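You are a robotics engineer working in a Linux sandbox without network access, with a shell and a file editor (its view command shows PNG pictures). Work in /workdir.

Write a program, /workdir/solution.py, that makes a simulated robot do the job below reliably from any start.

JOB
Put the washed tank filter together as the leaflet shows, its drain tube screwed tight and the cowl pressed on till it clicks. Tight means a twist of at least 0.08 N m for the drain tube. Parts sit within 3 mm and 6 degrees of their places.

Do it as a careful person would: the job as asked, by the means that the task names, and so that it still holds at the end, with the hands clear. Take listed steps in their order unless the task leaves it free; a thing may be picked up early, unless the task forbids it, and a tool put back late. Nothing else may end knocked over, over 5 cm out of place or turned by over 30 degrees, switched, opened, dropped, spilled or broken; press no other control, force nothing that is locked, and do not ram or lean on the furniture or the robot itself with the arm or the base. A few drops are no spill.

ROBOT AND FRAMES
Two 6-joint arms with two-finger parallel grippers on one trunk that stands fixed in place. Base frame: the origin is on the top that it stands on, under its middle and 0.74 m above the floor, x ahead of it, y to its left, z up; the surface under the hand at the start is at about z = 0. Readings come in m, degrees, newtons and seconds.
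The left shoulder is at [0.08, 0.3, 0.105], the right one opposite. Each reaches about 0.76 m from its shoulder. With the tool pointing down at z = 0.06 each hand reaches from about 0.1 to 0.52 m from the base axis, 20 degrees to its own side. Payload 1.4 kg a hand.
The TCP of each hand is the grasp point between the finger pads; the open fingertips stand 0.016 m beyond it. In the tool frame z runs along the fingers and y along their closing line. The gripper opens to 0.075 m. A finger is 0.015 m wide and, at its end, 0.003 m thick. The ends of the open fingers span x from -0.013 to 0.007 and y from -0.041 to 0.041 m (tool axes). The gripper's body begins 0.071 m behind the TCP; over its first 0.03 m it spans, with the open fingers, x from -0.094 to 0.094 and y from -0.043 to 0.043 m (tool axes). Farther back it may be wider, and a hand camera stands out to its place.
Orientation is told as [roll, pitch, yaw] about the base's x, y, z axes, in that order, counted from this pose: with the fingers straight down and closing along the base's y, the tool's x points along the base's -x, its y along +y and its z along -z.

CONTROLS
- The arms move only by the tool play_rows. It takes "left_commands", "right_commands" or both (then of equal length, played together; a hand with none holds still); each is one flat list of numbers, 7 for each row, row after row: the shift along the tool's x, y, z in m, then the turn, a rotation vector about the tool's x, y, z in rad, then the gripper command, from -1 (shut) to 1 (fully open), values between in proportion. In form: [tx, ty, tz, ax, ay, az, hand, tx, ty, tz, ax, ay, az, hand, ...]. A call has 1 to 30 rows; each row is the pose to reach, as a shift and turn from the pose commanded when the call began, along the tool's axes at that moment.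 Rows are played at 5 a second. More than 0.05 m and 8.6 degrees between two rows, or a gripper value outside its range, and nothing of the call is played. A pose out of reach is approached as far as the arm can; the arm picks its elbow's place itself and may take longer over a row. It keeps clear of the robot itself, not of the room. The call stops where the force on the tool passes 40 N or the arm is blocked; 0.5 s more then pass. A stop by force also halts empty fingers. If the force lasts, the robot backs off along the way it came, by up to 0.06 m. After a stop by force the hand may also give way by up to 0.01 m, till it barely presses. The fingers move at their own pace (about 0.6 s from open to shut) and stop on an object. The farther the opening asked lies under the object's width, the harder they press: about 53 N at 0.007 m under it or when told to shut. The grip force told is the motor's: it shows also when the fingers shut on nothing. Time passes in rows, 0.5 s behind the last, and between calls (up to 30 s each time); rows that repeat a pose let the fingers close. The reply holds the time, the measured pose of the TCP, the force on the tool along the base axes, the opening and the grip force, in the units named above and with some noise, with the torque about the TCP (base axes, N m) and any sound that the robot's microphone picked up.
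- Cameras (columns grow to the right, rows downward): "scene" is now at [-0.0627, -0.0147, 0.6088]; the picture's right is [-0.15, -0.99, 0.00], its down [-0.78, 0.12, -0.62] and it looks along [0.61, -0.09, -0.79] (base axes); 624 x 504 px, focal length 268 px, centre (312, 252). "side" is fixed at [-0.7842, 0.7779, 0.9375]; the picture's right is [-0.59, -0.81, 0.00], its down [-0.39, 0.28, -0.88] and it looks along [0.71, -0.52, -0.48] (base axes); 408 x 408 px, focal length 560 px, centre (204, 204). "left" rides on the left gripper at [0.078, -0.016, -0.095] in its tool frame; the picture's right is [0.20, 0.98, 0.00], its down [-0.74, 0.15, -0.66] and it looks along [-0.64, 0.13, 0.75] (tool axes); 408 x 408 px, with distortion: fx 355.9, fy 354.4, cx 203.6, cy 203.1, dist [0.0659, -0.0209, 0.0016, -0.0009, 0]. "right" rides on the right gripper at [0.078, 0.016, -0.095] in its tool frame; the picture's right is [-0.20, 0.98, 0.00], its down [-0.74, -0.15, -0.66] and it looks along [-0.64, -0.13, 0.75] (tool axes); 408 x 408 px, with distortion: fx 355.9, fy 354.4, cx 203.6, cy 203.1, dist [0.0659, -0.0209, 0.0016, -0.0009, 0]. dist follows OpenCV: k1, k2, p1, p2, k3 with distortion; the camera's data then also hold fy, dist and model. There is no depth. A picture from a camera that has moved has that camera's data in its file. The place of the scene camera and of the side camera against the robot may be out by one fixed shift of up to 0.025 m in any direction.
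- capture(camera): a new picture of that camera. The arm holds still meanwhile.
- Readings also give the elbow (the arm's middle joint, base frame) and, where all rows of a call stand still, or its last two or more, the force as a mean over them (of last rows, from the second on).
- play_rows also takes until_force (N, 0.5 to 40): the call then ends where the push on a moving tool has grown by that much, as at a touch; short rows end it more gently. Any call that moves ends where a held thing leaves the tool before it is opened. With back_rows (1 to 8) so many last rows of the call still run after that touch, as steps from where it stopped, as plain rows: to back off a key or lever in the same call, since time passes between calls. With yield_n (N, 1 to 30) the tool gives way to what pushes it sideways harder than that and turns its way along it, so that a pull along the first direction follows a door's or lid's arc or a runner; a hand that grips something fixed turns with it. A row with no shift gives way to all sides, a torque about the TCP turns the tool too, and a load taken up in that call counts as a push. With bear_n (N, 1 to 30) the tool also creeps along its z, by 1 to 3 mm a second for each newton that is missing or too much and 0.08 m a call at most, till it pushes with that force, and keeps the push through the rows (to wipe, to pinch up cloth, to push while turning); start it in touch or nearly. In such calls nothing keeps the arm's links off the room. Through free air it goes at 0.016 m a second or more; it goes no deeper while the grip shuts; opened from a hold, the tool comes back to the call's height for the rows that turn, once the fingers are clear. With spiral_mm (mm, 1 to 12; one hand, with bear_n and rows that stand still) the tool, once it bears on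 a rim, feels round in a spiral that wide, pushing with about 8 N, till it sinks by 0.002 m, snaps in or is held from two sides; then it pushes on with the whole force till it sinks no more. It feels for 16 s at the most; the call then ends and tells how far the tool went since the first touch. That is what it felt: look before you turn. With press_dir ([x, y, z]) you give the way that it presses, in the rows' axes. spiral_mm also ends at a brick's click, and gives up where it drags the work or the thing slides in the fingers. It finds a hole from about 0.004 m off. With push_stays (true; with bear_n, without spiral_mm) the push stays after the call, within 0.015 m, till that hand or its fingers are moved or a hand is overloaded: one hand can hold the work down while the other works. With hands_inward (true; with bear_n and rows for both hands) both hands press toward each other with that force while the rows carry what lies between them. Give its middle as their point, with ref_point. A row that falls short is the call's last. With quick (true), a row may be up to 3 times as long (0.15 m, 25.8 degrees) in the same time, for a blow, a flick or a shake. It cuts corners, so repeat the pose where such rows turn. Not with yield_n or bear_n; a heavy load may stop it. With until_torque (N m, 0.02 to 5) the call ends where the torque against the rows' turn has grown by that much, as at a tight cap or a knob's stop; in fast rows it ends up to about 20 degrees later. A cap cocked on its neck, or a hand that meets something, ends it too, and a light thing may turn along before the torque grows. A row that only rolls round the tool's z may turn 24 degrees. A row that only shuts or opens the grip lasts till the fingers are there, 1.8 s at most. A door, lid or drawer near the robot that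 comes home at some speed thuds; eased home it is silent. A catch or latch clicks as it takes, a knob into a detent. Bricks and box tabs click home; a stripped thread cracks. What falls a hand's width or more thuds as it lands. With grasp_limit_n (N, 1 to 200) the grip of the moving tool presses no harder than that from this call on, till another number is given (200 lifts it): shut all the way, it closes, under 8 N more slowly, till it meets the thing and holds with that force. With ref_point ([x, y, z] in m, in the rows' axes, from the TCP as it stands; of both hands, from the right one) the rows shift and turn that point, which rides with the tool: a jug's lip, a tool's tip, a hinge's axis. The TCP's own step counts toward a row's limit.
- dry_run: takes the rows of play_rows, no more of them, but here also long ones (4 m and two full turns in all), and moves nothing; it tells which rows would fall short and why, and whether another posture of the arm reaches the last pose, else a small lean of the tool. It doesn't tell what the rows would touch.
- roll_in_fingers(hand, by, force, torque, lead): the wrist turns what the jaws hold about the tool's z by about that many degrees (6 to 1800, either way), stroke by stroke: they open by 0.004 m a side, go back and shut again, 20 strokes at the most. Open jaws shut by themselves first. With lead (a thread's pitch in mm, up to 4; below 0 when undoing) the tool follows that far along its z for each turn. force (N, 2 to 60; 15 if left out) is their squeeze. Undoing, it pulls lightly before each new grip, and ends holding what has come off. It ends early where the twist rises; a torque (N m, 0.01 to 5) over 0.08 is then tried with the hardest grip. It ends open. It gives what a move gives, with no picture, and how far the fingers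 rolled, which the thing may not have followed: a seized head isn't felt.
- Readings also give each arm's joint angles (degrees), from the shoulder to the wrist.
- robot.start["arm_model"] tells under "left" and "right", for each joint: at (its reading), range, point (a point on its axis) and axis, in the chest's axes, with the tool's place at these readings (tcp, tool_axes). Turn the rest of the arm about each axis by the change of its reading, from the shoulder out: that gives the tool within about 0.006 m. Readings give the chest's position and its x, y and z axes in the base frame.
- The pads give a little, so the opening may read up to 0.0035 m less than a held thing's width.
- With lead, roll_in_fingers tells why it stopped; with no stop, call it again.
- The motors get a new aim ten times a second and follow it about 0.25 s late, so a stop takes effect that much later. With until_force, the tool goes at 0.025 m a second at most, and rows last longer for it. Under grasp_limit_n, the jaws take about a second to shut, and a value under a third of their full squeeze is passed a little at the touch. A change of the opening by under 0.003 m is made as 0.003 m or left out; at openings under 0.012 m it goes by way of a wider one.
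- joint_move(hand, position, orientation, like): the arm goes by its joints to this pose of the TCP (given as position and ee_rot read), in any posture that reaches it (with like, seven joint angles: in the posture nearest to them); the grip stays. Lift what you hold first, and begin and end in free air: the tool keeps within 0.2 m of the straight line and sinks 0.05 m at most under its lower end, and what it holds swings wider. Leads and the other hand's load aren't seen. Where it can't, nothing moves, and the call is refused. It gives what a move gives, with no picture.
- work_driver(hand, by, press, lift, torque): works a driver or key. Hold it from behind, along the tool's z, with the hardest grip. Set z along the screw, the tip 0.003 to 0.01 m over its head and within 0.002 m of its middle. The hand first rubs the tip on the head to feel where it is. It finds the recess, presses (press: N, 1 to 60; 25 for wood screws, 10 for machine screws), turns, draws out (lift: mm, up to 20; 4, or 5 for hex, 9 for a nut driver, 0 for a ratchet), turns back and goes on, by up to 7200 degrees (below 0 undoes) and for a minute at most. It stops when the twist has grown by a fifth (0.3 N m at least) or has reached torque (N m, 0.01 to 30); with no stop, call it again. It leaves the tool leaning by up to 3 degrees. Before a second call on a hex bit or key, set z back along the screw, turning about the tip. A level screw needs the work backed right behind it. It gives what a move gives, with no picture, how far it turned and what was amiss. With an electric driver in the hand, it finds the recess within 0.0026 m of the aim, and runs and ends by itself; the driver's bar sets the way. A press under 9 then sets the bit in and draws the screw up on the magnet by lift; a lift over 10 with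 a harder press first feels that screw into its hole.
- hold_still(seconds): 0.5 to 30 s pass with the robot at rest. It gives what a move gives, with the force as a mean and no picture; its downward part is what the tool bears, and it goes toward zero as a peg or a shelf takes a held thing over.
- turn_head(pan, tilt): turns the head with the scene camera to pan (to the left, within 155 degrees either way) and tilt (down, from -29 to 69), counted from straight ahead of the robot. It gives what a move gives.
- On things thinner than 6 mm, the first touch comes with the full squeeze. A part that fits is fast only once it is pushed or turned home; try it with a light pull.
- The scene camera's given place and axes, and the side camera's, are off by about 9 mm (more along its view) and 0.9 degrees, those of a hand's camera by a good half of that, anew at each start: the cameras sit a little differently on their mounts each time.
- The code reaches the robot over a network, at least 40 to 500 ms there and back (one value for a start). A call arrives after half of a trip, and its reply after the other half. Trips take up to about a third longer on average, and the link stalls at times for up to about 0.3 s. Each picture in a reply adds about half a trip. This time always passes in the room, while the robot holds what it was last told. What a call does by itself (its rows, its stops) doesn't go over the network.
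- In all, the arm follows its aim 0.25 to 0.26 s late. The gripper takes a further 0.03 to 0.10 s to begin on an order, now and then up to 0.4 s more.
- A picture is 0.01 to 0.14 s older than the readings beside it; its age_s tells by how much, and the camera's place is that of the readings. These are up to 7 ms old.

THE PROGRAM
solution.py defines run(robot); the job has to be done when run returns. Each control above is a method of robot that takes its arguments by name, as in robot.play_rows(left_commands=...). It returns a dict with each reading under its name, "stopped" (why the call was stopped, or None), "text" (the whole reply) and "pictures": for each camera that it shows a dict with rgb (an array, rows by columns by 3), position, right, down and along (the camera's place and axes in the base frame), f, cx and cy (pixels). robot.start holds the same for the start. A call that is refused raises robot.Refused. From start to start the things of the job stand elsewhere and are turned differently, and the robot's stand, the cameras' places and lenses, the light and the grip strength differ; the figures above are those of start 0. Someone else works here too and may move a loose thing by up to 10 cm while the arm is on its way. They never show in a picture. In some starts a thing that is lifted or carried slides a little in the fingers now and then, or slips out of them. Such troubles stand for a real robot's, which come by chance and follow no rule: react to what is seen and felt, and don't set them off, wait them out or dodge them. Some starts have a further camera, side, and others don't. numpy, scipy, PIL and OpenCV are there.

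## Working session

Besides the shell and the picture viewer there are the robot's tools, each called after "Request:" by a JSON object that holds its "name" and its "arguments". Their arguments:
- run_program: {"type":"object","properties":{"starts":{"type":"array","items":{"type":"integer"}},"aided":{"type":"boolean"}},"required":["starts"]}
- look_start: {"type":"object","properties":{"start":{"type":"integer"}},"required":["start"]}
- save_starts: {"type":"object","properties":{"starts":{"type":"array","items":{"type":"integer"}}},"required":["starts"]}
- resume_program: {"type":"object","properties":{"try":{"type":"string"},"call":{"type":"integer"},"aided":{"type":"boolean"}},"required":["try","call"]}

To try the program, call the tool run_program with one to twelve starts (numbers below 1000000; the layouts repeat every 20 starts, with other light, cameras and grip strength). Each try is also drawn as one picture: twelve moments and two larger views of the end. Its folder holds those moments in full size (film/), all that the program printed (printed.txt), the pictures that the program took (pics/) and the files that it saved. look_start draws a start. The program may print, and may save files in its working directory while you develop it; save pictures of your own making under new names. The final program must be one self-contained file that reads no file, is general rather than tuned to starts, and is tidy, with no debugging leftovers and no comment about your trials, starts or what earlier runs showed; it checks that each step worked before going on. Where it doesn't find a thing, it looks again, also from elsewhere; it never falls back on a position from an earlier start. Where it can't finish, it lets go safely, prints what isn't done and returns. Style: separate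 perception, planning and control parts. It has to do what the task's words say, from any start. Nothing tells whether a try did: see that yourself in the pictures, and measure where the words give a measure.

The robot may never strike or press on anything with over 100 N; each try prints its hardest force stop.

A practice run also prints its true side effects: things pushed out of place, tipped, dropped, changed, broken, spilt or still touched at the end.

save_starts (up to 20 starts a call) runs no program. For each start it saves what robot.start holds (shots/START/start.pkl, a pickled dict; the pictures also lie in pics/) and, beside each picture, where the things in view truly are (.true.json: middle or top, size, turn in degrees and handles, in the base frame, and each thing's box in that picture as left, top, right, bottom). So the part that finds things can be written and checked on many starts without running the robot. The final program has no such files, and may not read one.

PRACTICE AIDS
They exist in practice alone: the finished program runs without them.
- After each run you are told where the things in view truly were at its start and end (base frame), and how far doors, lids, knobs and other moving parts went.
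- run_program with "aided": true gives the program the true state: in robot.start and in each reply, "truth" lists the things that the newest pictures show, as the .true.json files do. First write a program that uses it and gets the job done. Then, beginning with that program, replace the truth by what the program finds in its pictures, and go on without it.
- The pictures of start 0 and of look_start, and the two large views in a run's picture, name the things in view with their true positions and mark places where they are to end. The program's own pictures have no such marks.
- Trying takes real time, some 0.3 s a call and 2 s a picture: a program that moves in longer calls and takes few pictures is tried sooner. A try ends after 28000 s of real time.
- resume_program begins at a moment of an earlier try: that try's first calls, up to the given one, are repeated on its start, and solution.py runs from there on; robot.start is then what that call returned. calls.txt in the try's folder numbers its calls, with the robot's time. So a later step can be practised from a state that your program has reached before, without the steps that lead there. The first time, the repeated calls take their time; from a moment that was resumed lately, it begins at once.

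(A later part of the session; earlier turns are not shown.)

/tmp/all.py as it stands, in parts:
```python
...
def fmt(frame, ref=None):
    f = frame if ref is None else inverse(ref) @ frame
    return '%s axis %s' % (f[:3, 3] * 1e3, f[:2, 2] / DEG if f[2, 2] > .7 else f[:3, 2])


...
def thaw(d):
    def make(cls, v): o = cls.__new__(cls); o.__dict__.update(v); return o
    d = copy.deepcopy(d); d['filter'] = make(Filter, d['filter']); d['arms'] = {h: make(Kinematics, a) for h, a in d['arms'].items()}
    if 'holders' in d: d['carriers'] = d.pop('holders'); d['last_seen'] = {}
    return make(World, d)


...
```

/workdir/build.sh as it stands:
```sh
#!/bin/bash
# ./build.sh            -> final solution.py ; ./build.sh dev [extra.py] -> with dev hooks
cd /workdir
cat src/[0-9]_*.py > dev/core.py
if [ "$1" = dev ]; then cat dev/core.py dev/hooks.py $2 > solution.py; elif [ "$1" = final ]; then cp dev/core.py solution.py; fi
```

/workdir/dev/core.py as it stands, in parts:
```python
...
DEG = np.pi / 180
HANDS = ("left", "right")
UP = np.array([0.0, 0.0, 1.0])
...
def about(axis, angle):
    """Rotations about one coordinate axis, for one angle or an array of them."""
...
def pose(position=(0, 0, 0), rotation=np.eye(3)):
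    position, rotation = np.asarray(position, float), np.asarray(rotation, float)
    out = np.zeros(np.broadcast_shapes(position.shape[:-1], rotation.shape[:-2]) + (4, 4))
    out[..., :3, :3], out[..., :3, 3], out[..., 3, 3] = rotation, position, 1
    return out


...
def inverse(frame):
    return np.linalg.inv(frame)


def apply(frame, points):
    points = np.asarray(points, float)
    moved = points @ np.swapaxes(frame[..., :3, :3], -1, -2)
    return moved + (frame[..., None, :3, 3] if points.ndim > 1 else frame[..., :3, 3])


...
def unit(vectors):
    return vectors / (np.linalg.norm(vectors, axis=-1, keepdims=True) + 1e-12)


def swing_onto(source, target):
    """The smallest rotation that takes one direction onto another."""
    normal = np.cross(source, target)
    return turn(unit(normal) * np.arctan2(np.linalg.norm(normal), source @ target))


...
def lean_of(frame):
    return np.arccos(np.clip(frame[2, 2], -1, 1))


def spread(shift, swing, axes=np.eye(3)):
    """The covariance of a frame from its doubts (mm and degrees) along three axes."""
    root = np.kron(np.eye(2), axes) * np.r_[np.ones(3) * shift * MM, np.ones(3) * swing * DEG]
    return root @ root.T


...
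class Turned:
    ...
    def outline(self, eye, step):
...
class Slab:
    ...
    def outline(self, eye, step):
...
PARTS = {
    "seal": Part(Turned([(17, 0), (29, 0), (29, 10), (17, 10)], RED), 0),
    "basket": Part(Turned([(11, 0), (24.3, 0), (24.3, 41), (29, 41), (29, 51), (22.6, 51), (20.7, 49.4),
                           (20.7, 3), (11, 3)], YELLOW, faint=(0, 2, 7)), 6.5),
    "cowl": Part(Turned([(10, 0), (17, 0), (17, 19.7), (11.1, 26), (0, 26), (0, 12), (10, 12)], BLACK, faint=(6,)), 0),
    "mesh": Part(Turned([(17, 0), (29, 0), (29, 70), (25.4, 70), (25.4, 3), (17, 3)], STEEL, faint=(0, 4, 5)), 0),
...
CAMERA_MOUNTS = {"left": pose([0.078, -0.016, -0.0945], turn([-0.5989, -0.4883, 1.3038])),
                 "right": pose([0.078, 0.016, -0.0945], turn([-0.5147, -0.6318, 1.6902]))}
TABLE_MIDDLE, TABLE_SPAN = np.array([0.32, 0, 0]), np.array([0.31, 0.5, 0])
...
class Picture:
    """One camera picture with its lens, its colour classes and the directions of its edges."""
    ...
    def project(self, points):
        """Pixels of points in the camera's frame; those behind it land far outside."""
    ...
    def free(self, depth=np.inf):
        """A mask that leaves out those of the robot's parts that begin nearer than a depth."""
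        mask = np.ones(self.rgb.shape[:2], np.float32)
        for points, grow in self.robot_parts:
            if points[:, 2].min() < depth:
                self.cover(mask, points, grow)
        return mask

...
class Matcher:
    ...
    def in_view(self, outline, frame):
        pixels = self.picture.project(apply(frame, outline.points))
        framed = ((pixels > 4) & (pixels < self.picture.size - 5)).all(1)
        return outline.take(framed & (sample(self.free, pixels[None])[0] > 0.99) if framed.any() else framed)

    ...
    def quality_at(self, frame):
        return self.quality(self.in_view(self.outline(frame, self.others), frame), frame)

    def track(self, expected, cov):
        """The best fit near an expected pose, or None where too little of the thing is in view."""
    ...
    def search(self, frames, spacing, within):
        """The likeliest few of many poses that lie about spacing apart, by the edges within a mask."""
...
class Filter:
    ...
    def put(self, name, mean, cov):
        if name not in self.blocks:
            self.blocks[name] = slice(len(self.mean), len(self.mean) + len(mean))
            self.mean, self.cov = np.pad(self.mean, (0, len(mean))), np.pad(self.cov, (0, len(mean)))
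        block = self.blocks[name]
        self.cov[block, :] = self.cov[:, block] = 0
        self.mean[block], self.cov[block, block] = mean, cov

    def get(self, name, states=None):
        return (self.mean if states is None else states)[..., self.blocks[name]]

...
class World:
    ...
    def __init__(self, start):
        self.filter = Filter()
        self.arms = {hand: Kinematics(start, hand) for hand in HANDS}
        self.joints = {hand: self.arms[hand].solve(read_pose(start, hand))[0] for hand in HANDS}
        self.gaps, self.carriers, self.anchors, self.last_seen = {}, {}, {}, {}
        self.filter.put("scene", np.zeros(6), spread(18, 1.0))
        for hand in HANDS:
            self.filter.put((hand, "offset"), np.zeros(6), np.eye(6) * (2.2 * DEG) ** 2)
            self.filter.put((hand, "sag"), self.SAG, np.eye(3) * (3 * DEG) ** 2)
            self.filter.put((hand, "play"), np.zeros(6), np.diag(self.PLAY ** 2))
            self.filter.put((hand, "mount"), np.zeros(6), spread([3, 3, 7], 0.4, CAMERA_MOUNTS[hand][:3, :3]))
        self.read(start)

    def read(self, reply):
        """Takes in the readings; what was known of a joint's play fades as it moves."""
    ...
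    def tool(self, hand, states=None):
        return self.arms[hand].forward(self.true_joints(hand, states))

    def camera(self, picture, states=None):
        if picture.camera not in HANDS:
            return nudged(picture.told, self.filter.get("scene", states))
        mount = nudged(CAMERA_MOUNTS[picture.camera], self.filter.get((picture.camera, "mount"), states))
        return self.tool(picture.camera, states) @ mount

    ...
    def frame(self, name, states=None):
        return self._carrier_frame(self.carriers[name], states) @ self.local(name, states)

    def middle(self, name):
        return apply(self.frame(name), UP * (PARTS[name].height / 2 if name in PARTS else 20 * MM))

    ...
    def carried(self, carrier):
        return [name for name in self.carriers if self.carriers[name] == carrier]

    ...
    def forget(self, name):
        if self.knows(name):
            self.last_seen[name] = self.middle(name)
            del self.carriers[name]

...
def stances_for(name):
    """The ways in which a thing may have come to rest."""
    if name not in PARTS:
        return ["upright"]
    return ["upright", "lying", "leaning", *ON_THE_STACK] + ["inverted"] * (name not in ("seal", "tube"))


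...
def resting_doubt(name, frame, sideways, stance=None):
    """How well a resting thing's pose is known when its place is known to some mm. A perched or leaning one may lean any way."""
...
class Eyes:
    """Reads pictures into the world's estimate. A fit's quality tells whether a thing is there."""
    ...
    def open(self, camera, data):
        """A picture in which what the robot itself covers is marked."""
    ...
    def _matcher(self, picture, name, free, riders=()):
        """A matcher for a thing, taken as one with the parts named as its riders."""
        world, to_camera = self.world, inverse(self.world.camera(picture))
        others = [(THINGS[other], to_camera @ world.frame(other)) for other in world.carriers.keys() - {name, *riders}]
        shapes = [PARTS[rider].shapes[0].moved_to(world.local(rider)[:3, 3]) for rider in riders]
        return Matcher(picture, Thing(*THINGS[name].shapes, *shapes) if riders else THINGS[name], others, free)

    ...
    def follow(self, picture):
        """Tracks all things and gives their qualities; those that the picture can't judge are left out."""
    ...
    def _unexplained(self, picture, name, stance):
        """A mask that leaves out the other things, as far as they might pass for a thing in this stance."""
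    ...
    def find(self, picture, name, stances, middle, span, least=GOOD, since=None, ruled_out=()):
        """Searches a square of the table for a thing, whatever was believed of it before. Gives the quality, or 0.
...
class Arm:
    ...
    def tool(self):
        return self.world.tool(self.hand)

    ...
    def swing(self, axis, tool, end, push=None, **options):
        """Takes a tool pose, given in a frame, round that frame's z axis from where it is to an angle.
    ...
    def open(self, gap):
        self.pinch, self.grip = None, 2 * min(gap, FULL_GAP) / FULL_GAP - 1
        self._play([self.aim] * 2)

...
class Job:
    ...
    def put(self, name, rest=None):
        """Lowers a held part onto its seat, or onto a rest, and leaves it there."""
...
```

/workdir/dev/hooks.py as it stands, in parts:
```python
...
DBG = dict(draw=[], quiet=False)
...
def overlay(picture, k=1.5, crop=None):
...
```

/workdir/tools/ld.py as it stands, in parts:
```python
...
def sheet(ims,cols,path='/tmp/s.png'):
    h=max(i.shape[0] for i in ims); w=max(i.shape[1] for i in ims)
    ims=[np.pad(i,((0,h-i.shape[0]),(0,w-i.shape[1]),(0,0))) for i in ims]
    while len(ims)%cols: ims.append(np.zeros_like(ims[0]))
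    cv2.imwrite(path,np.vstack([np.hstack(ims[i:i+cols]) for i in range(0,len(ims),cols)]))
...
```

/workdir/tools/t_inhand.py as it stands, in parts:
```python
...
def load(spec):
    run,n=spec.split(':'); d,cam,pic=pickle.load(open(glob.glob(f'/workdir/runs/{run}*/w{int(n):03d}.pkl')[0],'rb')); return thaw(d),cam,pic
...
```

View /tmp/s.png

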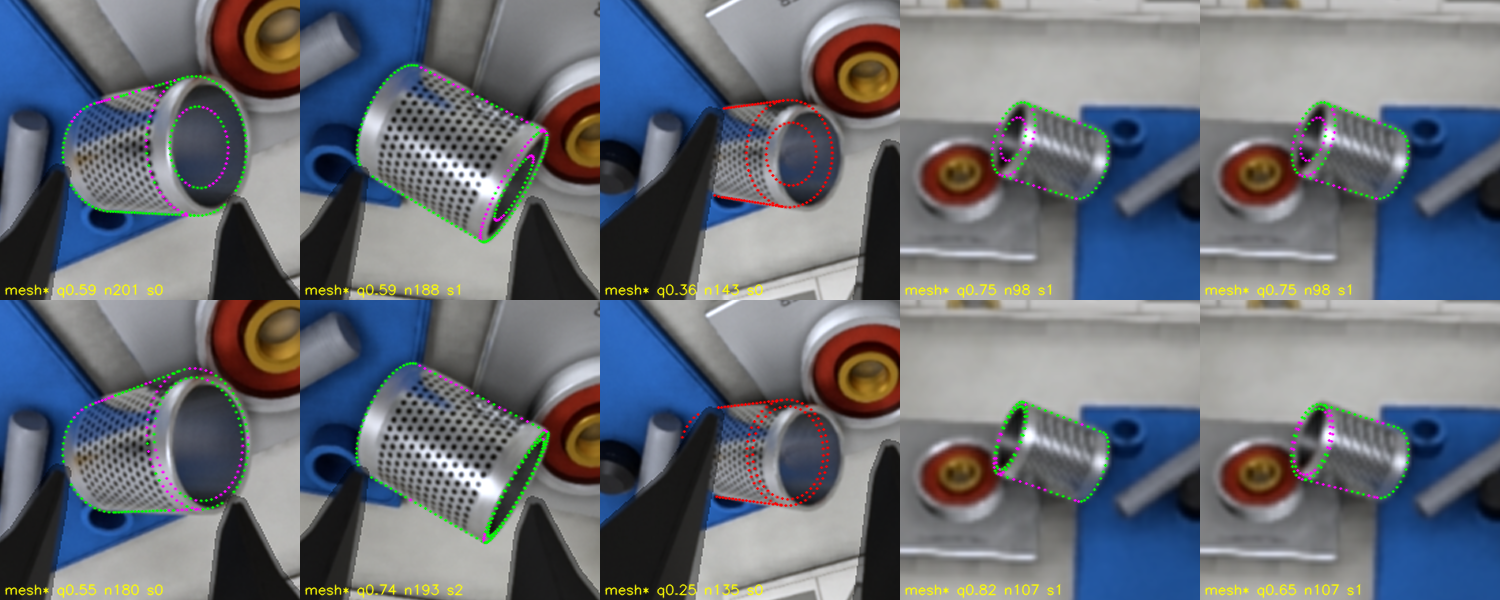

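```bash
cd /workdir && cat > tools/mk_bench.py <<'E'
# collects, for every recovery that ended in a good grasp, the pictures between the locate and the grasp, with the pose at the grasp
exec(open('/workdir/tools/ld.py').read())
import glob,os
cases=[]
for r in sorted(glob.glob('/workdir/runs/0[23]*')):
    if not os.path.exists(r+'/trace.txt'): continue
    L=open(r+'/trace.txt').read().split('\n')
    for i,l in enumerate(L):
        m=re.match(r'== #(\d+) locate (\w+)',l)
        if not m or m[2] not in PARTS or int(m[1])<6: continue
        name,n0=m[2],int(m[1]); looks=[]; truth=None; planned=False
        for k in L[i+1:]:
            if k.startswith('Setback') or k.startswith('Giving') or re.match(r'== #\d+ locate '+name,k): break
            if k.startswith('GRASP'):
                if name not in k: break
                planned=True
            g=re.match(r'\s+#(\d+) look (\w+)',k)
            if g and not planned: looks.append(int(g[1]))
            if g: last=int(g[1])
            if planned and re.search(r'grasp\(\d\) at',k): truth=last; break
        if truth is None: continue
        try:
            b,cam,pic=pickle.load(open(r+'/w%03d.pkl'%truth,'rb')); w=thaw(b); T=w.frame(name); S=w.frame('sump'); B=w.frame('board')
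        except Exception as e: continue
        for n in looks: cases.append((r.split('/')[-1],n,name,T,S,B))
        print(r.split('/')[-1],n0,name,fmt(T),len(looks))
pickle.dump(cases,open('/workdir/dev/bench.pkl','wb')); print(len(cases))
E
python tools/mk_bench.py | awk '{print}' | tail -120
```

```text
025_start48 25 seal [271.33 -26.53   8.06] axis [-0.04 -0.18] 6
026_start43 115 basket [ 381.44 -117.37    7.82] axis [-0.12 -0.05] 5
026_start44 120 basket [ 326.21 -130.13    8.2 ] axis [-0.04 -0.11] 5
026_start46 275 cowl [404.69 -62.23   8.08] axis [0.25 0.06] 5
026_start47 112 basket [ 267.88 -119.55    8.05] axis [-0.16  0.07] 5
026_start47 173 tube [ 443.28 -120.25   14.68] axis [-0.81  0.59  0.08] 4
026_start51 19 seal [262.79 -57.48   8.08] axis [-0.4  -0.03] 5
026_start52 162 tube [103.78 217.34  12.  ] axis [ 1.   -0.03  0.05] 3
026_start59 78 mesh [ 356.43 -145.24    7.79] axis [ 0.3  -0.04] 5
028_start60 93 mesh [243.5    8.85  40.55] axis [ 0.67 -0.74 -0.02] 6
028_start60 187 basket [338.19  25.    55.57] axis [-0.01 -0.21 -0.98] 4
028_start60 276 tube [384.21 115.96  16.69] axis [ 0.72 -0.69 -0.06] 8
028_start62 121 basket [224.15 -78.77  33.96] axis [-0.95 -0.28  0.14] 6
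028_start62 224 tube [253.31   8.33  17.13] axis [0.5  0.86 0.09] 4
028_start63 19 seal [276.53 -56.23   8.04] axis [-0.39 -0.14] 5
028_start63 105 mesh [296.16 -23.2    7.74] axis [ 0.24 -0.03] 4
028_start64 89 mesh [304.69 -34.13   7.82] axis [ 0.81 -1.  ] 6
028_start64 158 basket [274.11  11.39  32.5 ] axis [-0.42 -0.9   0.12] 4
028_start64 214 tube [391.02 -15.42   7.61] axis [0.15 0.03] 4
028_start64 367 cowl [ 468.71 -279.45    0.02] axis [0.07 0.15] 6
028_start65 27 seal [265.51 -27.66   8.01] axis [-0.11 -0.22] 6
028_start65 55 seal [271.   -28.45   8.06] axis [-0.14 -0.19] 4
028_start65 144 mesh [300.99 -34.99   7.88] axis [ 0.1  -0.41] 4
028_start65 197 basket [263.95 -72.17   8.28] axis [-0.2  -0.21] 3
028_start65 289 tube [378.77  -2.14  25.94] axis [-0.01 -1.    0.02] 3
028_start66 29 seal [289.84  27.62   5.75] axis [-1.17 10.72] 4
028_start66 149 basket [ 280.65 -117.25    8.05] axis [-0.15 -0.21] 6
028_start67 127 basket [181.41 120.    25.56] axis [-0.74 -0.66  0.12] 5
028_start67 218 tube [459.99   7.75   8.16] axis [0.29 0.95 0.06] 3
028_start67 357 cowl [336.39 -78.53   7.94] axis [0.13 0.01] 4
028_start68 16 seal [302.7  -66.25   7.84] axis [-0.13 -0.08] 5
028_start68 138 basket [264.82 -98.46   8.27] axis [-0.22 -0.14] 4
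028_start68 442 cowl [260.05  95.83  29.57] axis [ 0.84 -0.54 -0.01] 4
028_start69 101 mesh [167.14 -12.94   0.21] axis [-0.02 -0.54] 6
028_start69 170 basket [ 252.37 -143.65    8.01] axis [-0.14  0.01] 4
028_start69 233 tube [336.72  52.45  11.9 ] axis [-0.6  -0.79  0.12] 4
028_start73 112 mesh [293.76 -53.16  37.81] axis [-0.56  0.83 -0.  ] 6
028_start74 95 mesh [161.88 160.02   0.38] axis [-0.47  0.2 ] 4
028_start74 158 basket [236.66  -3.44  32.51] axis [-0.95 -0.28  0.12] 6
028_start81 113 basket [209.78 -93.89   8.1 ] axis [-0.04 -0.04] 5
030_start68 32 seal [313.46 131.75  27.09] axis [0.13 0.05] 4
030_start70 135 basket [250.2  -17.49   8.45] axis [-0.15  0.06] 6
030_start70 318 cowl [313.88   2.39   8.27] axis [0.19 0.2 ] 4
030_start71 19 seal [267.21 -59.57   8.3 ] axis [-0.24 -0.05] 5
030_start71 189 tube [387.85  89.14  20.65] axis [ 0.66  0.75 -0.05] 11
030_start75 175 mesh [186.66 275.89  29.08] axis [ 0.7  -0.72 -0.  ] 3
030_start76 28 seal [314.16 111.52  27.6 ] axis [-0.38  0.13] 4
030_start76 117 mesh [ 373.18 -110.02    7.84] axis [-0.1  -0.12] 6
030_start78 100 mesh [485.43  38.69  27.97] axis [0.06 1.   0.01] 11
030_start78 194 basket [271.15  78.15  38.72] axis [ 0.22 -0.95 -0.22] 6
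030_start79 30 seal [296.87 -34.99   8.28] axis [-0.15 -0.13] 6
030_start80 115 mesh [291.03 -40.71  38.4 ] axis [-0.7   0.71 -0.  ] 11
030_start82 75 seal [202.8   60.24  10.03] axis [ -3.34 -19.47] 3
030_start82 195 basket [ 222.77 -108.52    8.39] axis [-0.22 -0.3 ] 6
030_start84 87 mesh [ 382.77 -129.37    7.84] axis [-0.09 -0.22] 5
030_start84 142 basket [ 308.55 -114.7     8.29] axis [-0.2  -0.12] 3
031_start68 153 mesh [365.98   2.23  58.13] axis [-0.51  0.72 -0.46] 5
032_start72 100 mesh [464.41 166.18  26.68] axis [-0.98 -0.2  -0.  ] 4
033_start77 131 basket [325.67 126.1   88.23] axis [15.46 28.64] 4
034_start75 276 tube [315.13 131.8   57.78] axis [ 18.84 -17.28] 9
035_start79 367 cowl [350.13  20.17  25.99] axis [-0.  0. -1.] 4
035_start79 410 cowl [313.62 -71.96  34.1 ] axis [-0.  0. -1.] 3
036_start100 270 cowl [ 288.27 -163.81    8.43] axis [0.13 0.02] 5
036_start102 19 seal [273.01 -13.93   8.25] axis [-0.31  0.01] 5
036_start104 88 mesh [ 349.67 -137.25    7.97] axis [ 0.25 -0.22] 5
036_start104 133 mesh [201.46  59.18   0.33] axis [-0.15  0.23] 4
037_start104 81 mesh [ 354.47 -132.39    7.99] axis [ 0.27 -0.12] 5
037_start113 81 mesh [333.92 -98.97   8.18] axis [-0.15 -0.34] 5
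037_start114 16 seal [229.33  39.18   8.12] axis [-0.26  0.1 ] 3
037_start115 83 mesh [ 376.66 -132.45    7.92] axis [-0.24 -0.35] 5
037_start116 311 tube [ 232.38 -251.63   11.2 ] axis [1.   0.01 0.04] 4
037_start116 368 tube [ 150.69 -233.74    9.8 ] axis [1.   0.01 0.05] 4
037_start116 459 tube [ 165.17 -186.72    9.97] axis [ 0.69 -0.72  0.07] 3
037_start119 233 tube [ 195.56 -336.57   10.02] axis [0.   1.   0.08] 4
037_start121 114 basket [162.41 -98.6    8.24] axis [-0.05 -0.18] 5
038_start133 82 mesh [ 333.31 -105.05    7.89] axis [0.26 0.16] 5
038_start133 187 tube [316.68  66.83  10.52] axis [0.99 0.09 0.04] 17
038_start134 19 seal [237.58  39.     8.4 ] axis [-0.56  0.2 ] 3
038_start134 39 seal [240.67  41.52   8.56] axis [-0.68  0.24] 4
038_start138 6 seal [280.67 -25.05   8.09] axis [ 0.01 -0.12] 5
038_start139 119 basket [ 314.9  -161.37    8.18] axis [-0.11 -0.06] 5
038_start141 307 cowl [116.2  -84.09   8.31] axis [ 0.13 -0.25] 3
038_start147 27 seal [331.08 129.    27.45] axis [ 0.01 -0.  ] 4
038_start159 6 seal [289.72 -47.12   8.24] axis [-0.3   0.03] 5
039_start132 167 tube [187.68  83.15  10.5 ] axis [ 0.92 -0.39  0.05] 4
039_start132 339 cowl [ 357.87 -133.99    8.31] axis [0.25 0.03] 5
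039_start138 82 mesh [ 356.14 -127.13    7.93] axis [ 0.19 -0.1 ] 5
039_start138 198 tube [442.31   5.21  19.2 ] axis [-0.92  0.39 -0.03] 4
039_start144 96 mesh [ 378.82 -119.19    7.73] axis [ 0.19 -0.21] 6
039_start144 193 tube [393.1  -14.72   7.81] axis [0.03 0.06] 7
039_start146 24 seal [281.36 -25.54   8.11] axis [-0.19 -0.07] 6
039_start148 19 seal [258.24 -52.8    8.19] axis [-0.35  0.03] 5
039_start152 192 tube [331.11 277.63  13.24] axis [ 1.   -0.02  0.06] 4
039_start159 171 tube [337.97  42.87  14.3 ] axis [ 0.31 -0.95  0.09] 6
039_start159 213 tube [348.69 274.64  11.14] axis [ 1.   -0.02  0.05] 4
039_start84 281 cowl [284.94  -7.17   8.53] axis [0.28 0.13] 5
482
```

```bash
cd /workdir && cat > tools/t_bench.py <<'E'
# t_bench.py BUILD out.pkl [scene|hand] [part/parts]: how often a search finds the pose that was later grasped
import sys,glob,os
exec(compile(open(sys.argv[1]).read(),sys.argv[1],'exec'))
DBG['quiet']=True; os.chdir('/tmp')
cases=pickle.load(open('/workdir/dev/bench.pkl','rb'))
T=pose([.317,.030,.025],swing_onto(UP,unit(np.array([-.03,.88,.48]))))
cases+=[('039_start153',n,'mesh',T,None,None) for n in (116,118,120,133)]
kind=sys.argv[3]; k,K=map(int,(sys.argv[4] if len(sys.argv)>4 else '0/1').split('/')); out={}; done=set(); todo=[]
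for run,n,name,T,S,B in cases:
    if lean_of(T)<3*DEG and (abs(T[2,3]-.008)<.002 or abs(T[2,3])<.002) and n%5: continue
    b,cam,pic=pickle.load(open(f'/workdir/runs/{run}/w{n:03d}.pkl','rb'))
    if (cam=='scene')!=(kind=='scene'): continue
    if cam=='scene':
        if (run,name,round(T[0,3],4)) in done: continue
        done.add((run,name,round(T[0,3],4)))
    todo.append((run,n,name,T))
for run,n,name,T in todo[k::K]:
    b,cam,pic=pickle.load(open(f'/workdir/runs/{run}/w{n:03d}.pkl','rb'))
    try:
        w=thaw(b)
        if any(w.carried(h) for h in HANDS): continue
        for h in HANDS:
            if (h,'sag') not in w.filter.blocks: w.filter.put((h,'sag'),np.zeros(3),np.eye(3)*1e-8)
        w.forget(name); e=Eyes(w); p=e.open(cam,pic); e.follow(p)
    except Exception as x: print(run,n,x); continue
    mid=apply(T,UP*PARTS[name].height/2); c=p.project(apply(inverse(w.camera(p)),mid))
    if (c<20).any() or (c>p.size-20).any() or p.free()[int(c[1]),int(c[0])]<1: continue
    DBG['draw']=[]; t=time.process_time()
    if cam=='scene':
        f0=sorted(glob.glob(f'/workdir/runs/{run}/v*_scene.jpg'))[0]; first=Picture('scene',pickle.load(open(f0[:-14]+'w'+f0[-13:-10]+'.pkl','rb'))[2])
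        q=e.find(p,name,stances_for(name),TABLE_MIDDLE,max(TABLE_SPAN),since=first)
    else: q=e.find(p,name,stances_for(name),mid+np.random.default_rng(n).normal(0,.008,3),0.04,least=.4)
    s=45 if cam=='scene' else 130; c=np.clip(c,s,p.size-s)
    im=overlay(p,130/s,(c[0]-s,c[1]-s,c[0]+s,c[1]+s))[0]
    d=np.linalg.norm(w.middle(name)-mid)*1e3 if q else 999; a=np.arccos(np.clip(w.frame(name)[:3,2]@T[:3,2],-1,1))/DEG if q else 999
    if name=='seal': a=min(a,abs(180-a))
    out[run,n,name]=(q,d,a,time.process_time()-t,im)
pickle.dump(out,open(sys.argv[2],'wb'))
E
cat > tools/bench.sh <<'E'
#!/bin/bash
# bench.sh TAG kind
cd /workdir; ./build.sh >/dev/null; cat dev/core.py dev/hooks.py > /tmp/all_$1.py
export OMP_NUM_THREADS=1 OPENBLAS_NUM_THREADS=1
python tools/t_bench.py /tmp/all_$1.py /tmp/b_$1_$2_0.pkl $2 0/2 & python tools/t_bench.py /tmp/all_$1.py /tmp/b_$1_$2_1.pkl $2 1/2; wait
python tools/bench_show.py $2 $1
E
cat > tools/bench_show.py <<'E'
import pickle,sys,glob,cv2,numpy as np
kind=sys.argv[1]; R=[]
for tag in sys.argv[2:]:
    r={}
    for f in glob.glob(f'/tmp/b_{tag}_{kind}_*.pkl'): r.update(pickle.load(open(f,'rb')))
    R.append(r); ok=lambda v: v[1]<12 and v[2]<20
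    print(tag,len(r),'right',sum(ok(v) for v in r.values()),'right&>.5',sum(ok(v) and v[0]>.5 for v in r.values()),'near',sum(v[1]<25 for v in r.values()),'none',sum(v[0]==0 for v in r.values()),'time %.1f'%np.mean([v[3] for v in r.values()]))
ims=[]
for k in sorted(R[-1]):
    if any(k in r and not ok(r[k]) for r in R):
        print(*k,*['| q%.2f d%.0f a%.0f'%r[k][:3] for r in R if k in r])
        if not ok(R[-1][k]): im=cv2.resize(R[-1][k][4],(260,260)); cv2.putText(im,'%s %d %s'%(k[0][:3]+k[0][9:],k[1],k[2]),(4,14),0,.5,(0,0,255),1); ims.append(im)
ims=ims[:30]
while len(ims)%6: ims.append(ims[0]*0)
if ims: cv2.imwrite('/tmp/s.png',np.vstack([np.hstack(ims[i:i+6]) for i in range(0,len(ims),6)]))
E
chmod +x tools/bench.sh; time tools/bench.sh old hand
```

```text
old 137 right 103 right&>.5 97 near 115 none 16 time 1.4
028_start60 96 mesh | q0.00 d999 a999
028_start60 100 mesh | q0.65 d3 a178
028_start60 102 mesh | q0.58 d3 a180
028_start60 280 tube | q0.00 d999 a999
028_start62 229 tube | q0.44 d13 a5
028_start68 448 cowl | q0.43 d6 a78
028_start69 237 tube | q0.44 d23 a152
028_start73 119 mesh | q0.72 d8 a179
028_start73 123 mesh | q0.00 d999 a999
030_start71 204 tube | q0.55 d22 a40
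030_start75 179 mesh | q0.63 d1 a179
030_start78 108 mesh | q0.47 d28 a155
030_start78 117 mesh | q0.00 d999 a999
030_start78 119 mesh | q0.00 d999 a999
030_start78 198 basket | q0.00 d999 a999
030_start78 202 basket | q0.00 d999 a999
030_start80 134 mesh | q0.00 d999 a999
031_start68 159 mesh | q0.42 d39 a134
031_start68 161 mesh | q0.00 d999 a999
037_start116 372 tube | q0.57 d3 a173
037_start116 462 tube | q0.00 d999 a999
038_start133 192 tube | q0.42 d25 a15
038_start133 196 tube | q0.00 d999 a999
038_start133 200 tube | q0.00 d999 a999
038_start133 204 tube | q0.44 d41 a15
038_start133 206 tube | q0.44 d28 a24
038_start133 208 tube | q0.00 d999 a999
038_start133 210 tube | q0.00 d999 a999
038_start133 215 tube | q0.65 d25 a23
038_start133 217 tube | q0.43 d63 a155
039_start138 203 tube | q0.00 d999 a999
039_start153 118 mesh | q0.48 d2 a173
039_start153 120 mesh | q0.61 d3 a178
039_start153 133 mesh | q0.00 d999 a999
real	2m16.273s
user	3m59.505s
sys	0m2.250s
```

View /tmp/s.png

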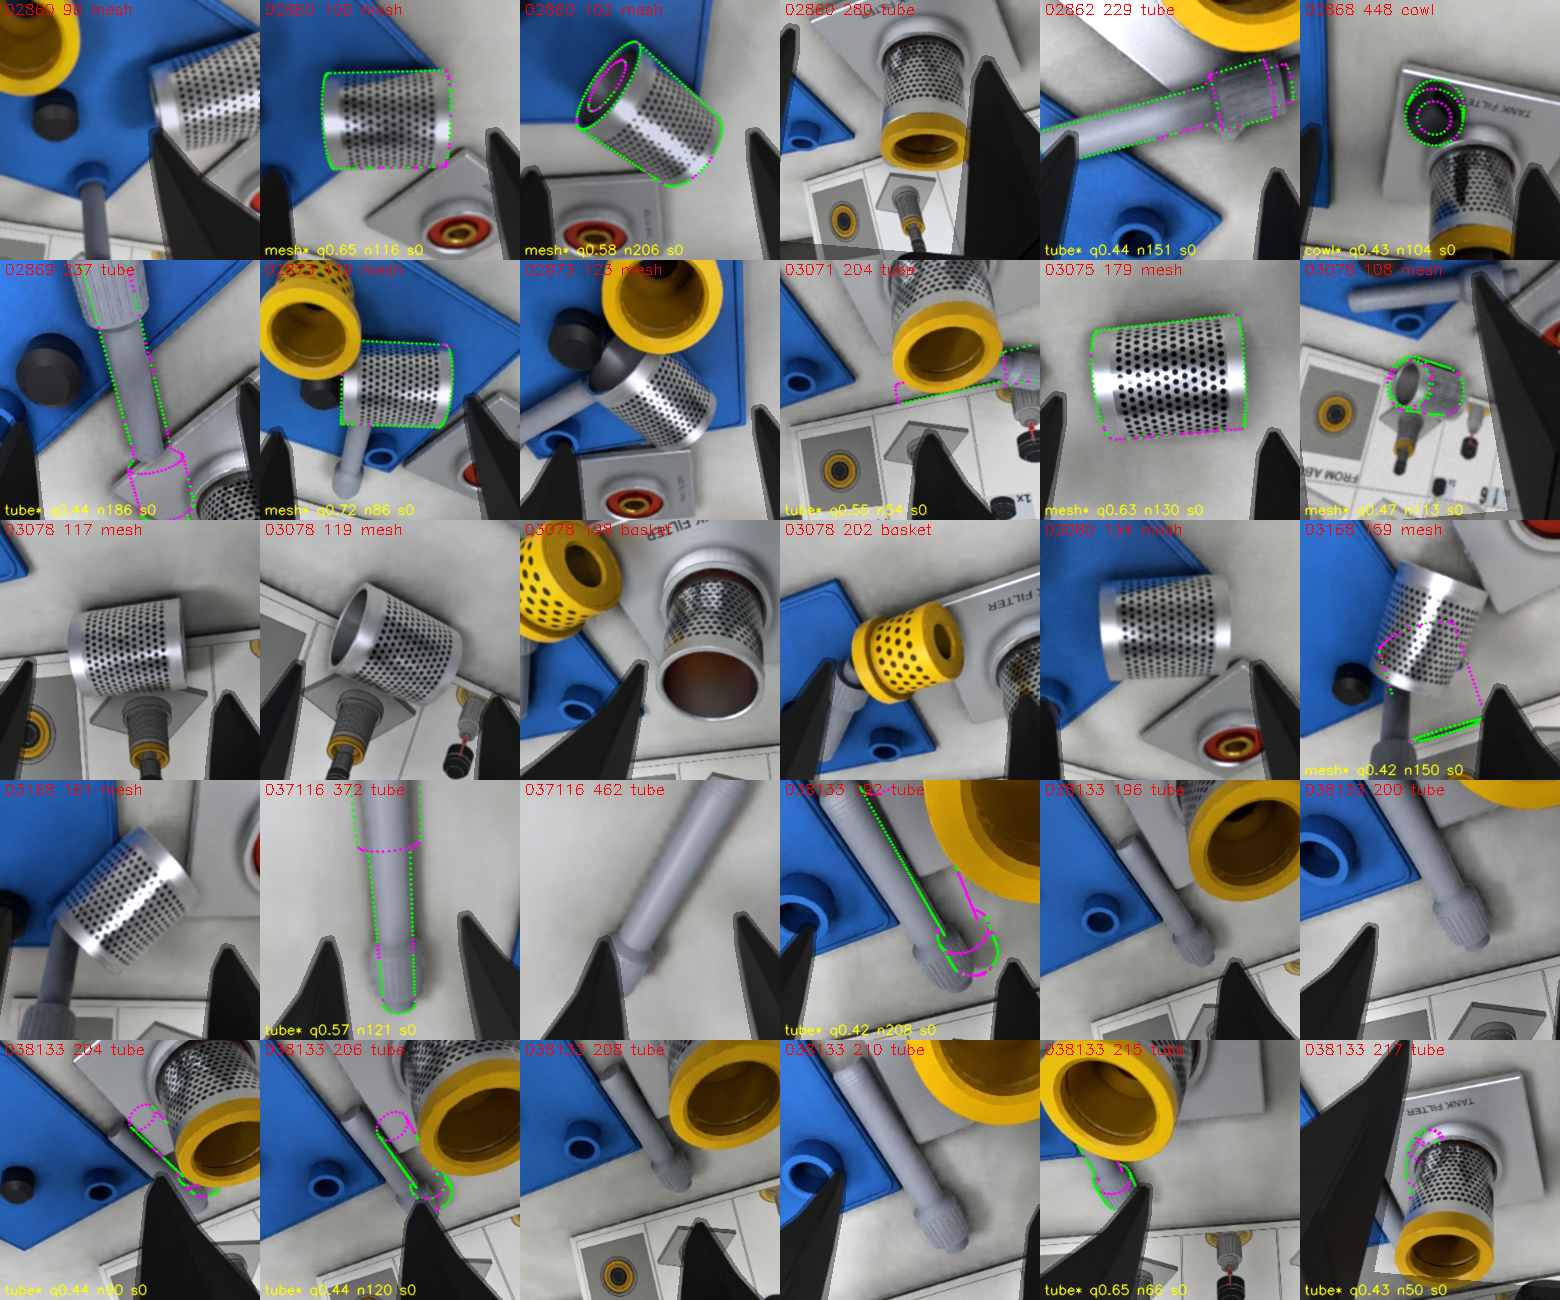

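```bash
cd /workdir && cat > /tmp/g.py <<'E'
exec(open('/workdir/tools/ld.py').read())
import glob
os.chdir('/tmp'); DBG['quiet']=True
cases=pickle.load(open('/workdir/dev/bench.pkl','rb'))
T=pose([.317,.030,.025],swing_onto(UP,unit(np.array([-.03,.88,.48]))))
cases+=[('039_start153',n,'mesh',T,None,None) for n in (116,118,120,133)]
r={}
for f in glob.glob('/tmp/b_old_hand_*.pkl'): r.update(pickle.load(open(f,'rb')))
ims=[]
for run,n,name,T,S,B in cases:
    v=r.get((run,n,name))
    if not v or (v[1]<12 and v[2]<20): continue
    b,cam,pic=pickle.load(open(f'/workdir/runs/{run}/w{n:03d}.pkl','rb')); w=thaw(b)
    for h in HANDS:
        if (h,'sag') not in w.filter.blocks: w.filter.put((h,'sag'),np.zeros(3),np.eye(3)*1e-8)
    w.forget(name); e=Eyes(w); p=e.open(cam,pic); e.follow(p)
    camera=w.camera(p); tc=inverse(camera); swing=np.kron(np.eye(2),tc[:3,:3]); DBG['draw']=[]
    m=e._matcher(p,name,e._unexplained(p,name,'leaning')); u=e._matcher(p,name,p.free())
    flip=pose([0,0,PARTS[name].height],about(0,np.pi)); tx=''
    for G in (T,T@flip):
        cov=swing@(resting_doubt(name,G,4,'leaning')+spread(1,.3))@swing.T
        s=u.track(tc@G,cov)
        if s:
            tx+=' | u%.2f b%.2f share %.2f/%.2f d%.0f'%(s.quality,m.quality_at(s.frame) if len(m.in_view(m.outline(s.frame,m.others),s.frame).points) else -1,s.count/len(u.outline(s.frame,u.others).points),len(m.in_view(m.outline(s.frame,m.others),s.frame).points)/len(u.outline(s.frame,u.others).points),1e3*np.linalg.norm(apply(camera@s.frame,UP*PARTS[name].height/2)-apply(T,UP*PARTS[name].height/2)))
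        if G is not T: DBG['draw']=keep
        keep=list(DBG['draw'])
    print(run,n,name,'found q%.2f'%v[0],tx)
    c=p.project(apply(tc,apply(T,UP*PARTS[name].height/2))); s=130; c=np.clip(c,s,p.size-s)
    im=overlay(p,1,(c[0]-s,c[1]-s,c[0]+s,c[1]+s))[0]; cv2.putText(im,'%s %d'%(run[:3]+run[9:],n),(4,14),0,.5,(0,0,255),1); ims.append(im)
sheet(ims,6)
E
python /tmp/g.py
```

```text
028_start60 96 mesh found q0.00  | u0.66 b0.68 share 0.55/0.52 d5 | u0.60 b0.60 share 0.55/0.51 d4
028_start60 100 mesh found q0.65  | u0.57 b0.59 share 1.00/0.65 d3 | u0.63 b0.71 share 1.00/0.68 d4
028_start60 102 mesh found q0.58  | u0.53 b0.60 share 1.00/0.76 d3 | u0.55 b0.60 share 1.00/0.79 d3
028_start60 280 tube found q0.00 
028_start62 229 tube found q0.44  | u0.62 b0.57 share 0.93/0.64 d2 | u0.30 b0.31 share 0.91/0.62 d11
028_start68 448 cowl found q0.43  | u0.73 b0.71 share 1.01/0.60 d3 | u0.52 b0.31 share 0.99/0.51 d5
028_start69 237 tube found q0.44  | u0.77 b0.80 share 0.62/0.48 d2 | u0.57 b0.58 share 0.77/0.59 d3
028_start73 119 mesh found q0.72  | u0.46 b0.60 share 1.00/0.63 d5 | u0.71 b0.67 share 1.31/0.60 d6
028_start73 123 mesh found q0.00  | u0.53 b0.47 share 0.99/0.49 d5 | u0.57 b0.59 share 1.02/0.45 d2
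030_start71 204 tube found q0.55 
030_start75 179 mesh found q0.63  | u0.63 b0.63 share 1.00/1.00 d1 | u0.63 b0.63 share 1.00/1.00 d1
030_start78 108 mesh found q0.47  | u0.56 b0.55 share 1.00/1.00 d8 | u0.52 b0.51 share 0.99/1.00 d2
030_start78 117 mesh found q0.00  | u0.65 b0.65 share 1.01/1.00 d0 | u0.55 b0.59 share 1.00/1.00 d0
030_start78 119 mesh found q0.00  | u0.48 b0.48 share 1.00/1.00 d7 | u0.57 b0.58 share 1.01/1.00 d4
030_start78 198 basket found q0.00  | u0.62 b0.64 share 0.66/0.40 d1 | u0.36 b0.39 share 0.81/0.45 d5
030_start78 202 basket found q0.00  | u0.69 b0.79 share 1.00/0.43 d2 | u0.32 b0.32 share 1.00/0.61 d4
030_start80 134 mesh found q0.00  | u0.62 b0.64 share 1.00/0.75 d5 | u0.50 b0.52 share 1.02/0.72 d4
031_start68 159 mesh found q0.42  | u0.55 b0.50 share 1.00/0.71 d5 | u0.56 b0.54 share 1.00/0.70 d4
031_start68 161 mesh found q0.00  | u0.54 b0.47 share 1.02/0.68 d4 | u0.55 b0.48 share 1.00/0.69 d4
037_start116 372 tube found q0.57  | u0.66 b0.66 share 0.83/0.84 d2 | u0.53 b0.53 share 0.70/0.70 d4
037_start116 462 tube found q0.00  | u0.50 b0.50 share 0.58/0.58 d4 | u0.40 b0.39 share 0.76/0.76 d14
038_start133 192 tube found q0.42  | u0.49 b0.32 share 0.90/0.61 d20 | u0.47 b0.57 share 0.91/0.48 d3
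038_start133 196 tube found q0.00  | u0.65 b0.56 share 1.00/0.67 d1 | u0.32 b0.34 share 1.00/0.72 d14
038_start133 200 tube found q0.00  | u0.72 b0.64 share 0.74/0.57 d1 | u0.48 b0.38 share 0.60/0.37 d2
038_start133 204 tube found q0.44  | u0.69 b0.63 share 0.77/0.38 d2 | u0.31 b0.45 share 0.86/0.39 d2
038_start133 206 tube found q0.44  | u0.70 b0.62 share 0.86/0.54 d1 | u0.36 b0.35 share 0.92/0.45 d11
038_start133 208 tube found q0.00  | u0.66 b0.56 share 1.00/0.69 d1 | u0.49 b0.49 share 1.00/0.52 d8
038_start133 210 tube found q0.00  | u0.63 b0.53 share 1.00/0.70 d2 | u0.45 b0.38 share 1.00/0.51 d12
038_start133 215 tube found q0.65  | u0.67 b0.67 share 0.56/0.49 d2
038_start133 217 tube found q0.43 
039_start138 203 tube found q0.00  | u0.82 b0.78 share 0.73/0.51 d3 | u0.48 b0.52 share 0.81/0.51 d2
039_start153 118 mesh found q0.48  | u0.66 b0.70 share 0.95/0.52 d3 | u0.48 b0.53 share 0.97/0.61 d6
039_start153 120 mesh found q0.61  | u0.68 b0.73 share 0.98/0.56 d2 | u0.55 b0.62 share 0.97/0.58 d2
039_start153 133 mesh found q0.00  | u0.78 b0.87 share 0.87/0.41 d9 | u0.56 b0.70 share 0.88/0.38 d7
```

View /tmp/s.png

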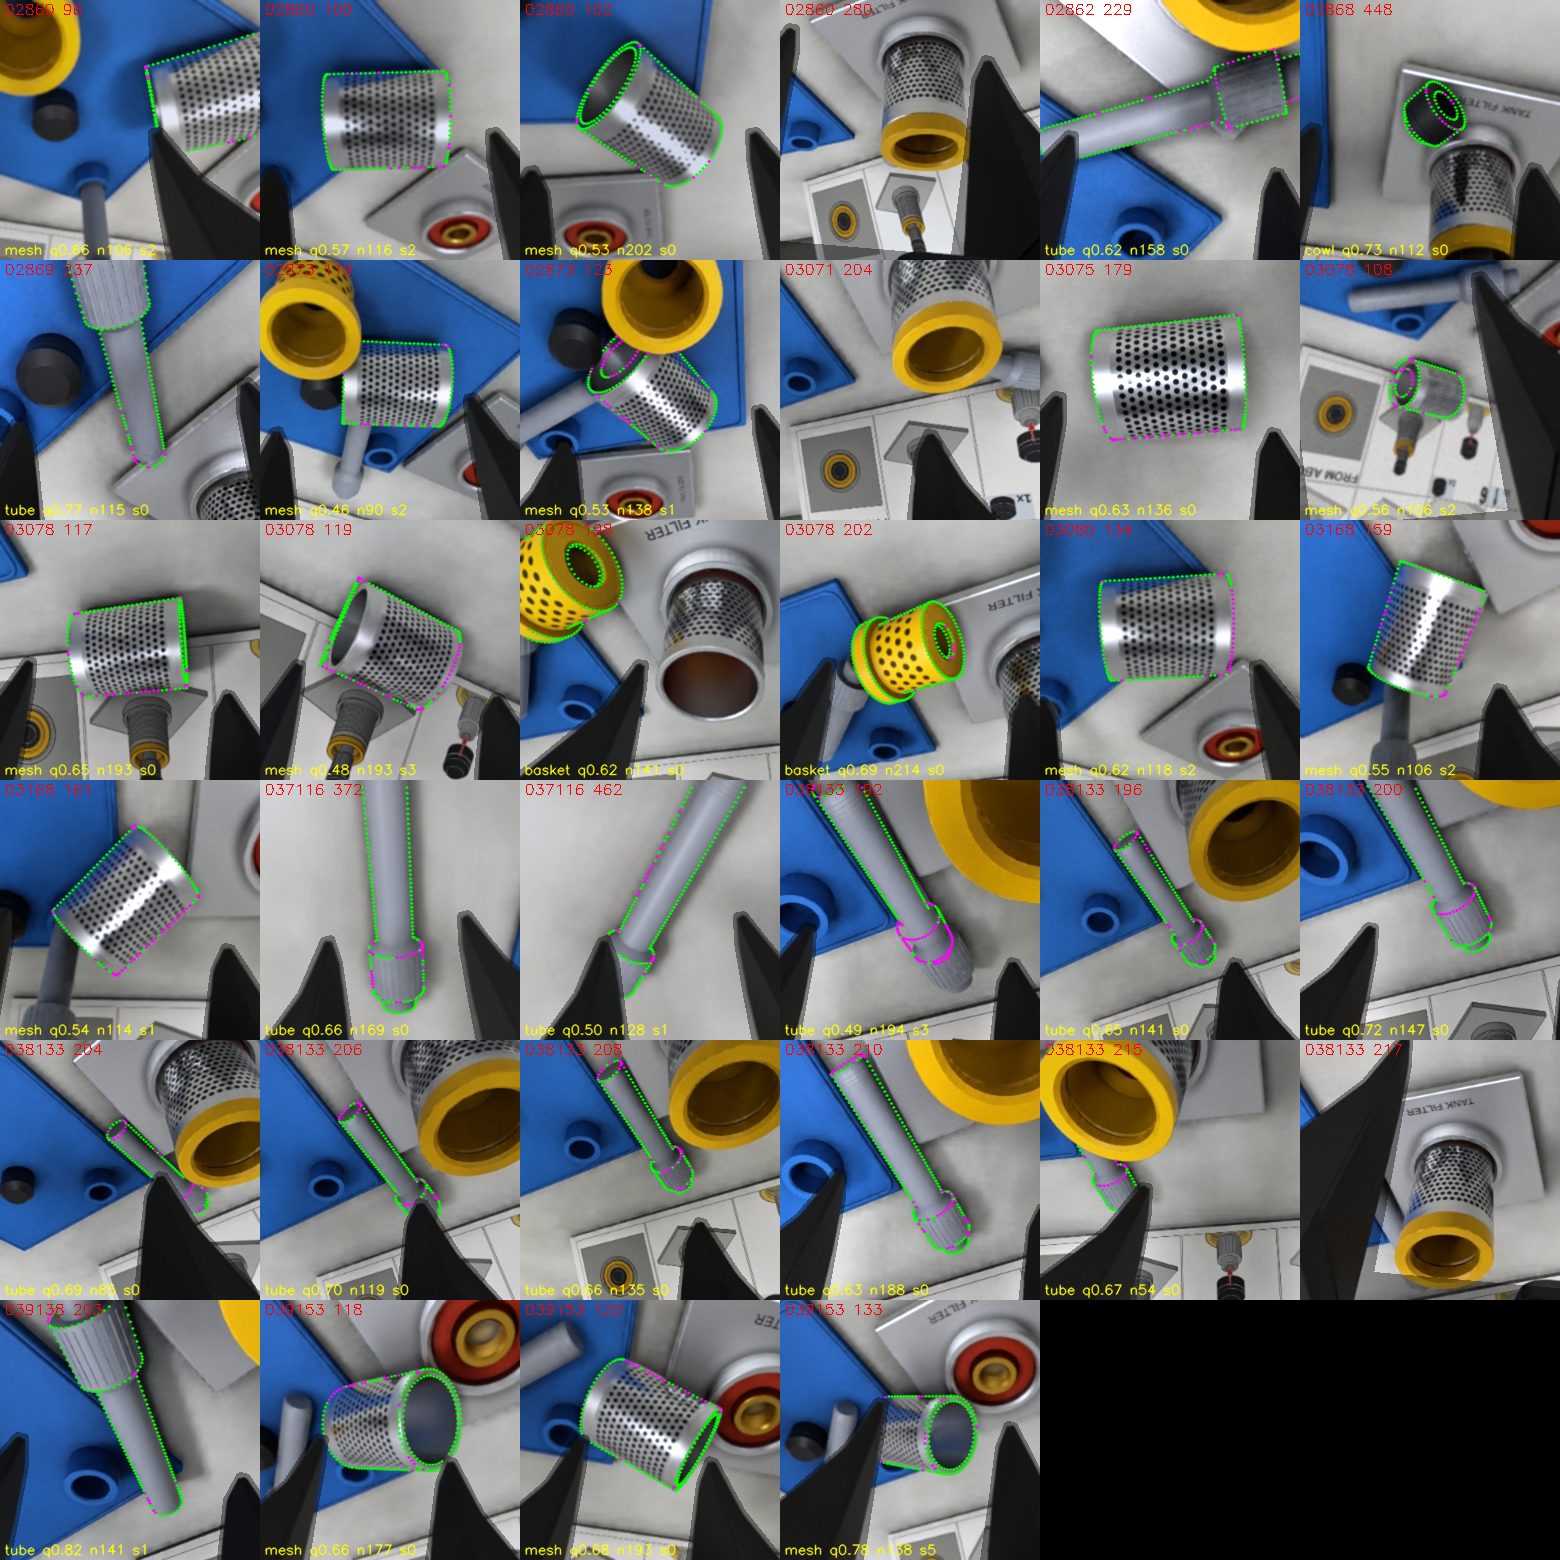

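```bash
cd /workdir && cat > /tmp/m.py <<'E'
exec(open('/workdir/tools/ld.py').read())
import glob
# pictures that look best into either end of the mesh
best={1:[],-1:[]}
for f in sorted(glob.glob('/workdir/runs/03[0-9]*/w*.pkl')+glob.glob('/workdir/runs/028*/w*.pkl')):
    n=int(f[-7:-4])
    if not 60<n<190: continue
    b,cam,pic=pickle.load(open(f,'rb'))
    if cam=='scene': continue
    if 'mesh' not in b.get('carriers',{}) or b['carriers']['mesh']=='sump': continue
    try:
        w=thaw(b)
        for h in HANDS:
            if (h,'sag') not in w.filter.blocks: w.filter.put((h,'sag'),np.zeros(3),np.eye(3)*1e-8)
        F=inverse(w.tool(cam)@CAMERA_MOUNTS[cam])@w.frame('mesh')
    except Exception as e: continue
    mid=apply(F,UP*.035); c=-unit(mid)@F[:3,2]; px=mid[:2]/mid[2]*355+204
    if mid[2]<0 or (px<70).any() or px[0]>340 or px[1]>230: continue
    if abs(c)>.5: best[int(np.sign(c))].append((abs(c),f,px,mid[2],pic['rgb']))
ims=[]
for s in (1,-1):
    seen=set()
    for c,f,px,d,rgb in sorted(best[s],key=lambda t:-t[0]):
        k=f.split('/')[-2]
        if k in seen: continue
        seen.add(k); r=int(355*.055/d); x,y=px.astype(int); im=np.pad(np.asarray(rgb),((200,200),(200,200),(0,0)))[y+200-r:y+200+r,x+200-r:x+200+r,::-1]
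        im=cv2.resize(im,(260,260),interpolation=cv2.INTER_CUBIC); cv2.putText(im,'%s %s %+.2f'%(k[:3]+k[9:],f[-7:-4],s*c),(4,14),0,.5,(0,0,255),1); ims.append(im)
        if len(seen)==6: break
sheet(ims,6)
E
time python /tmp/m.py
```

```text
real	0m13.529s
user	0m2.093s
sys	0m2.394s
```

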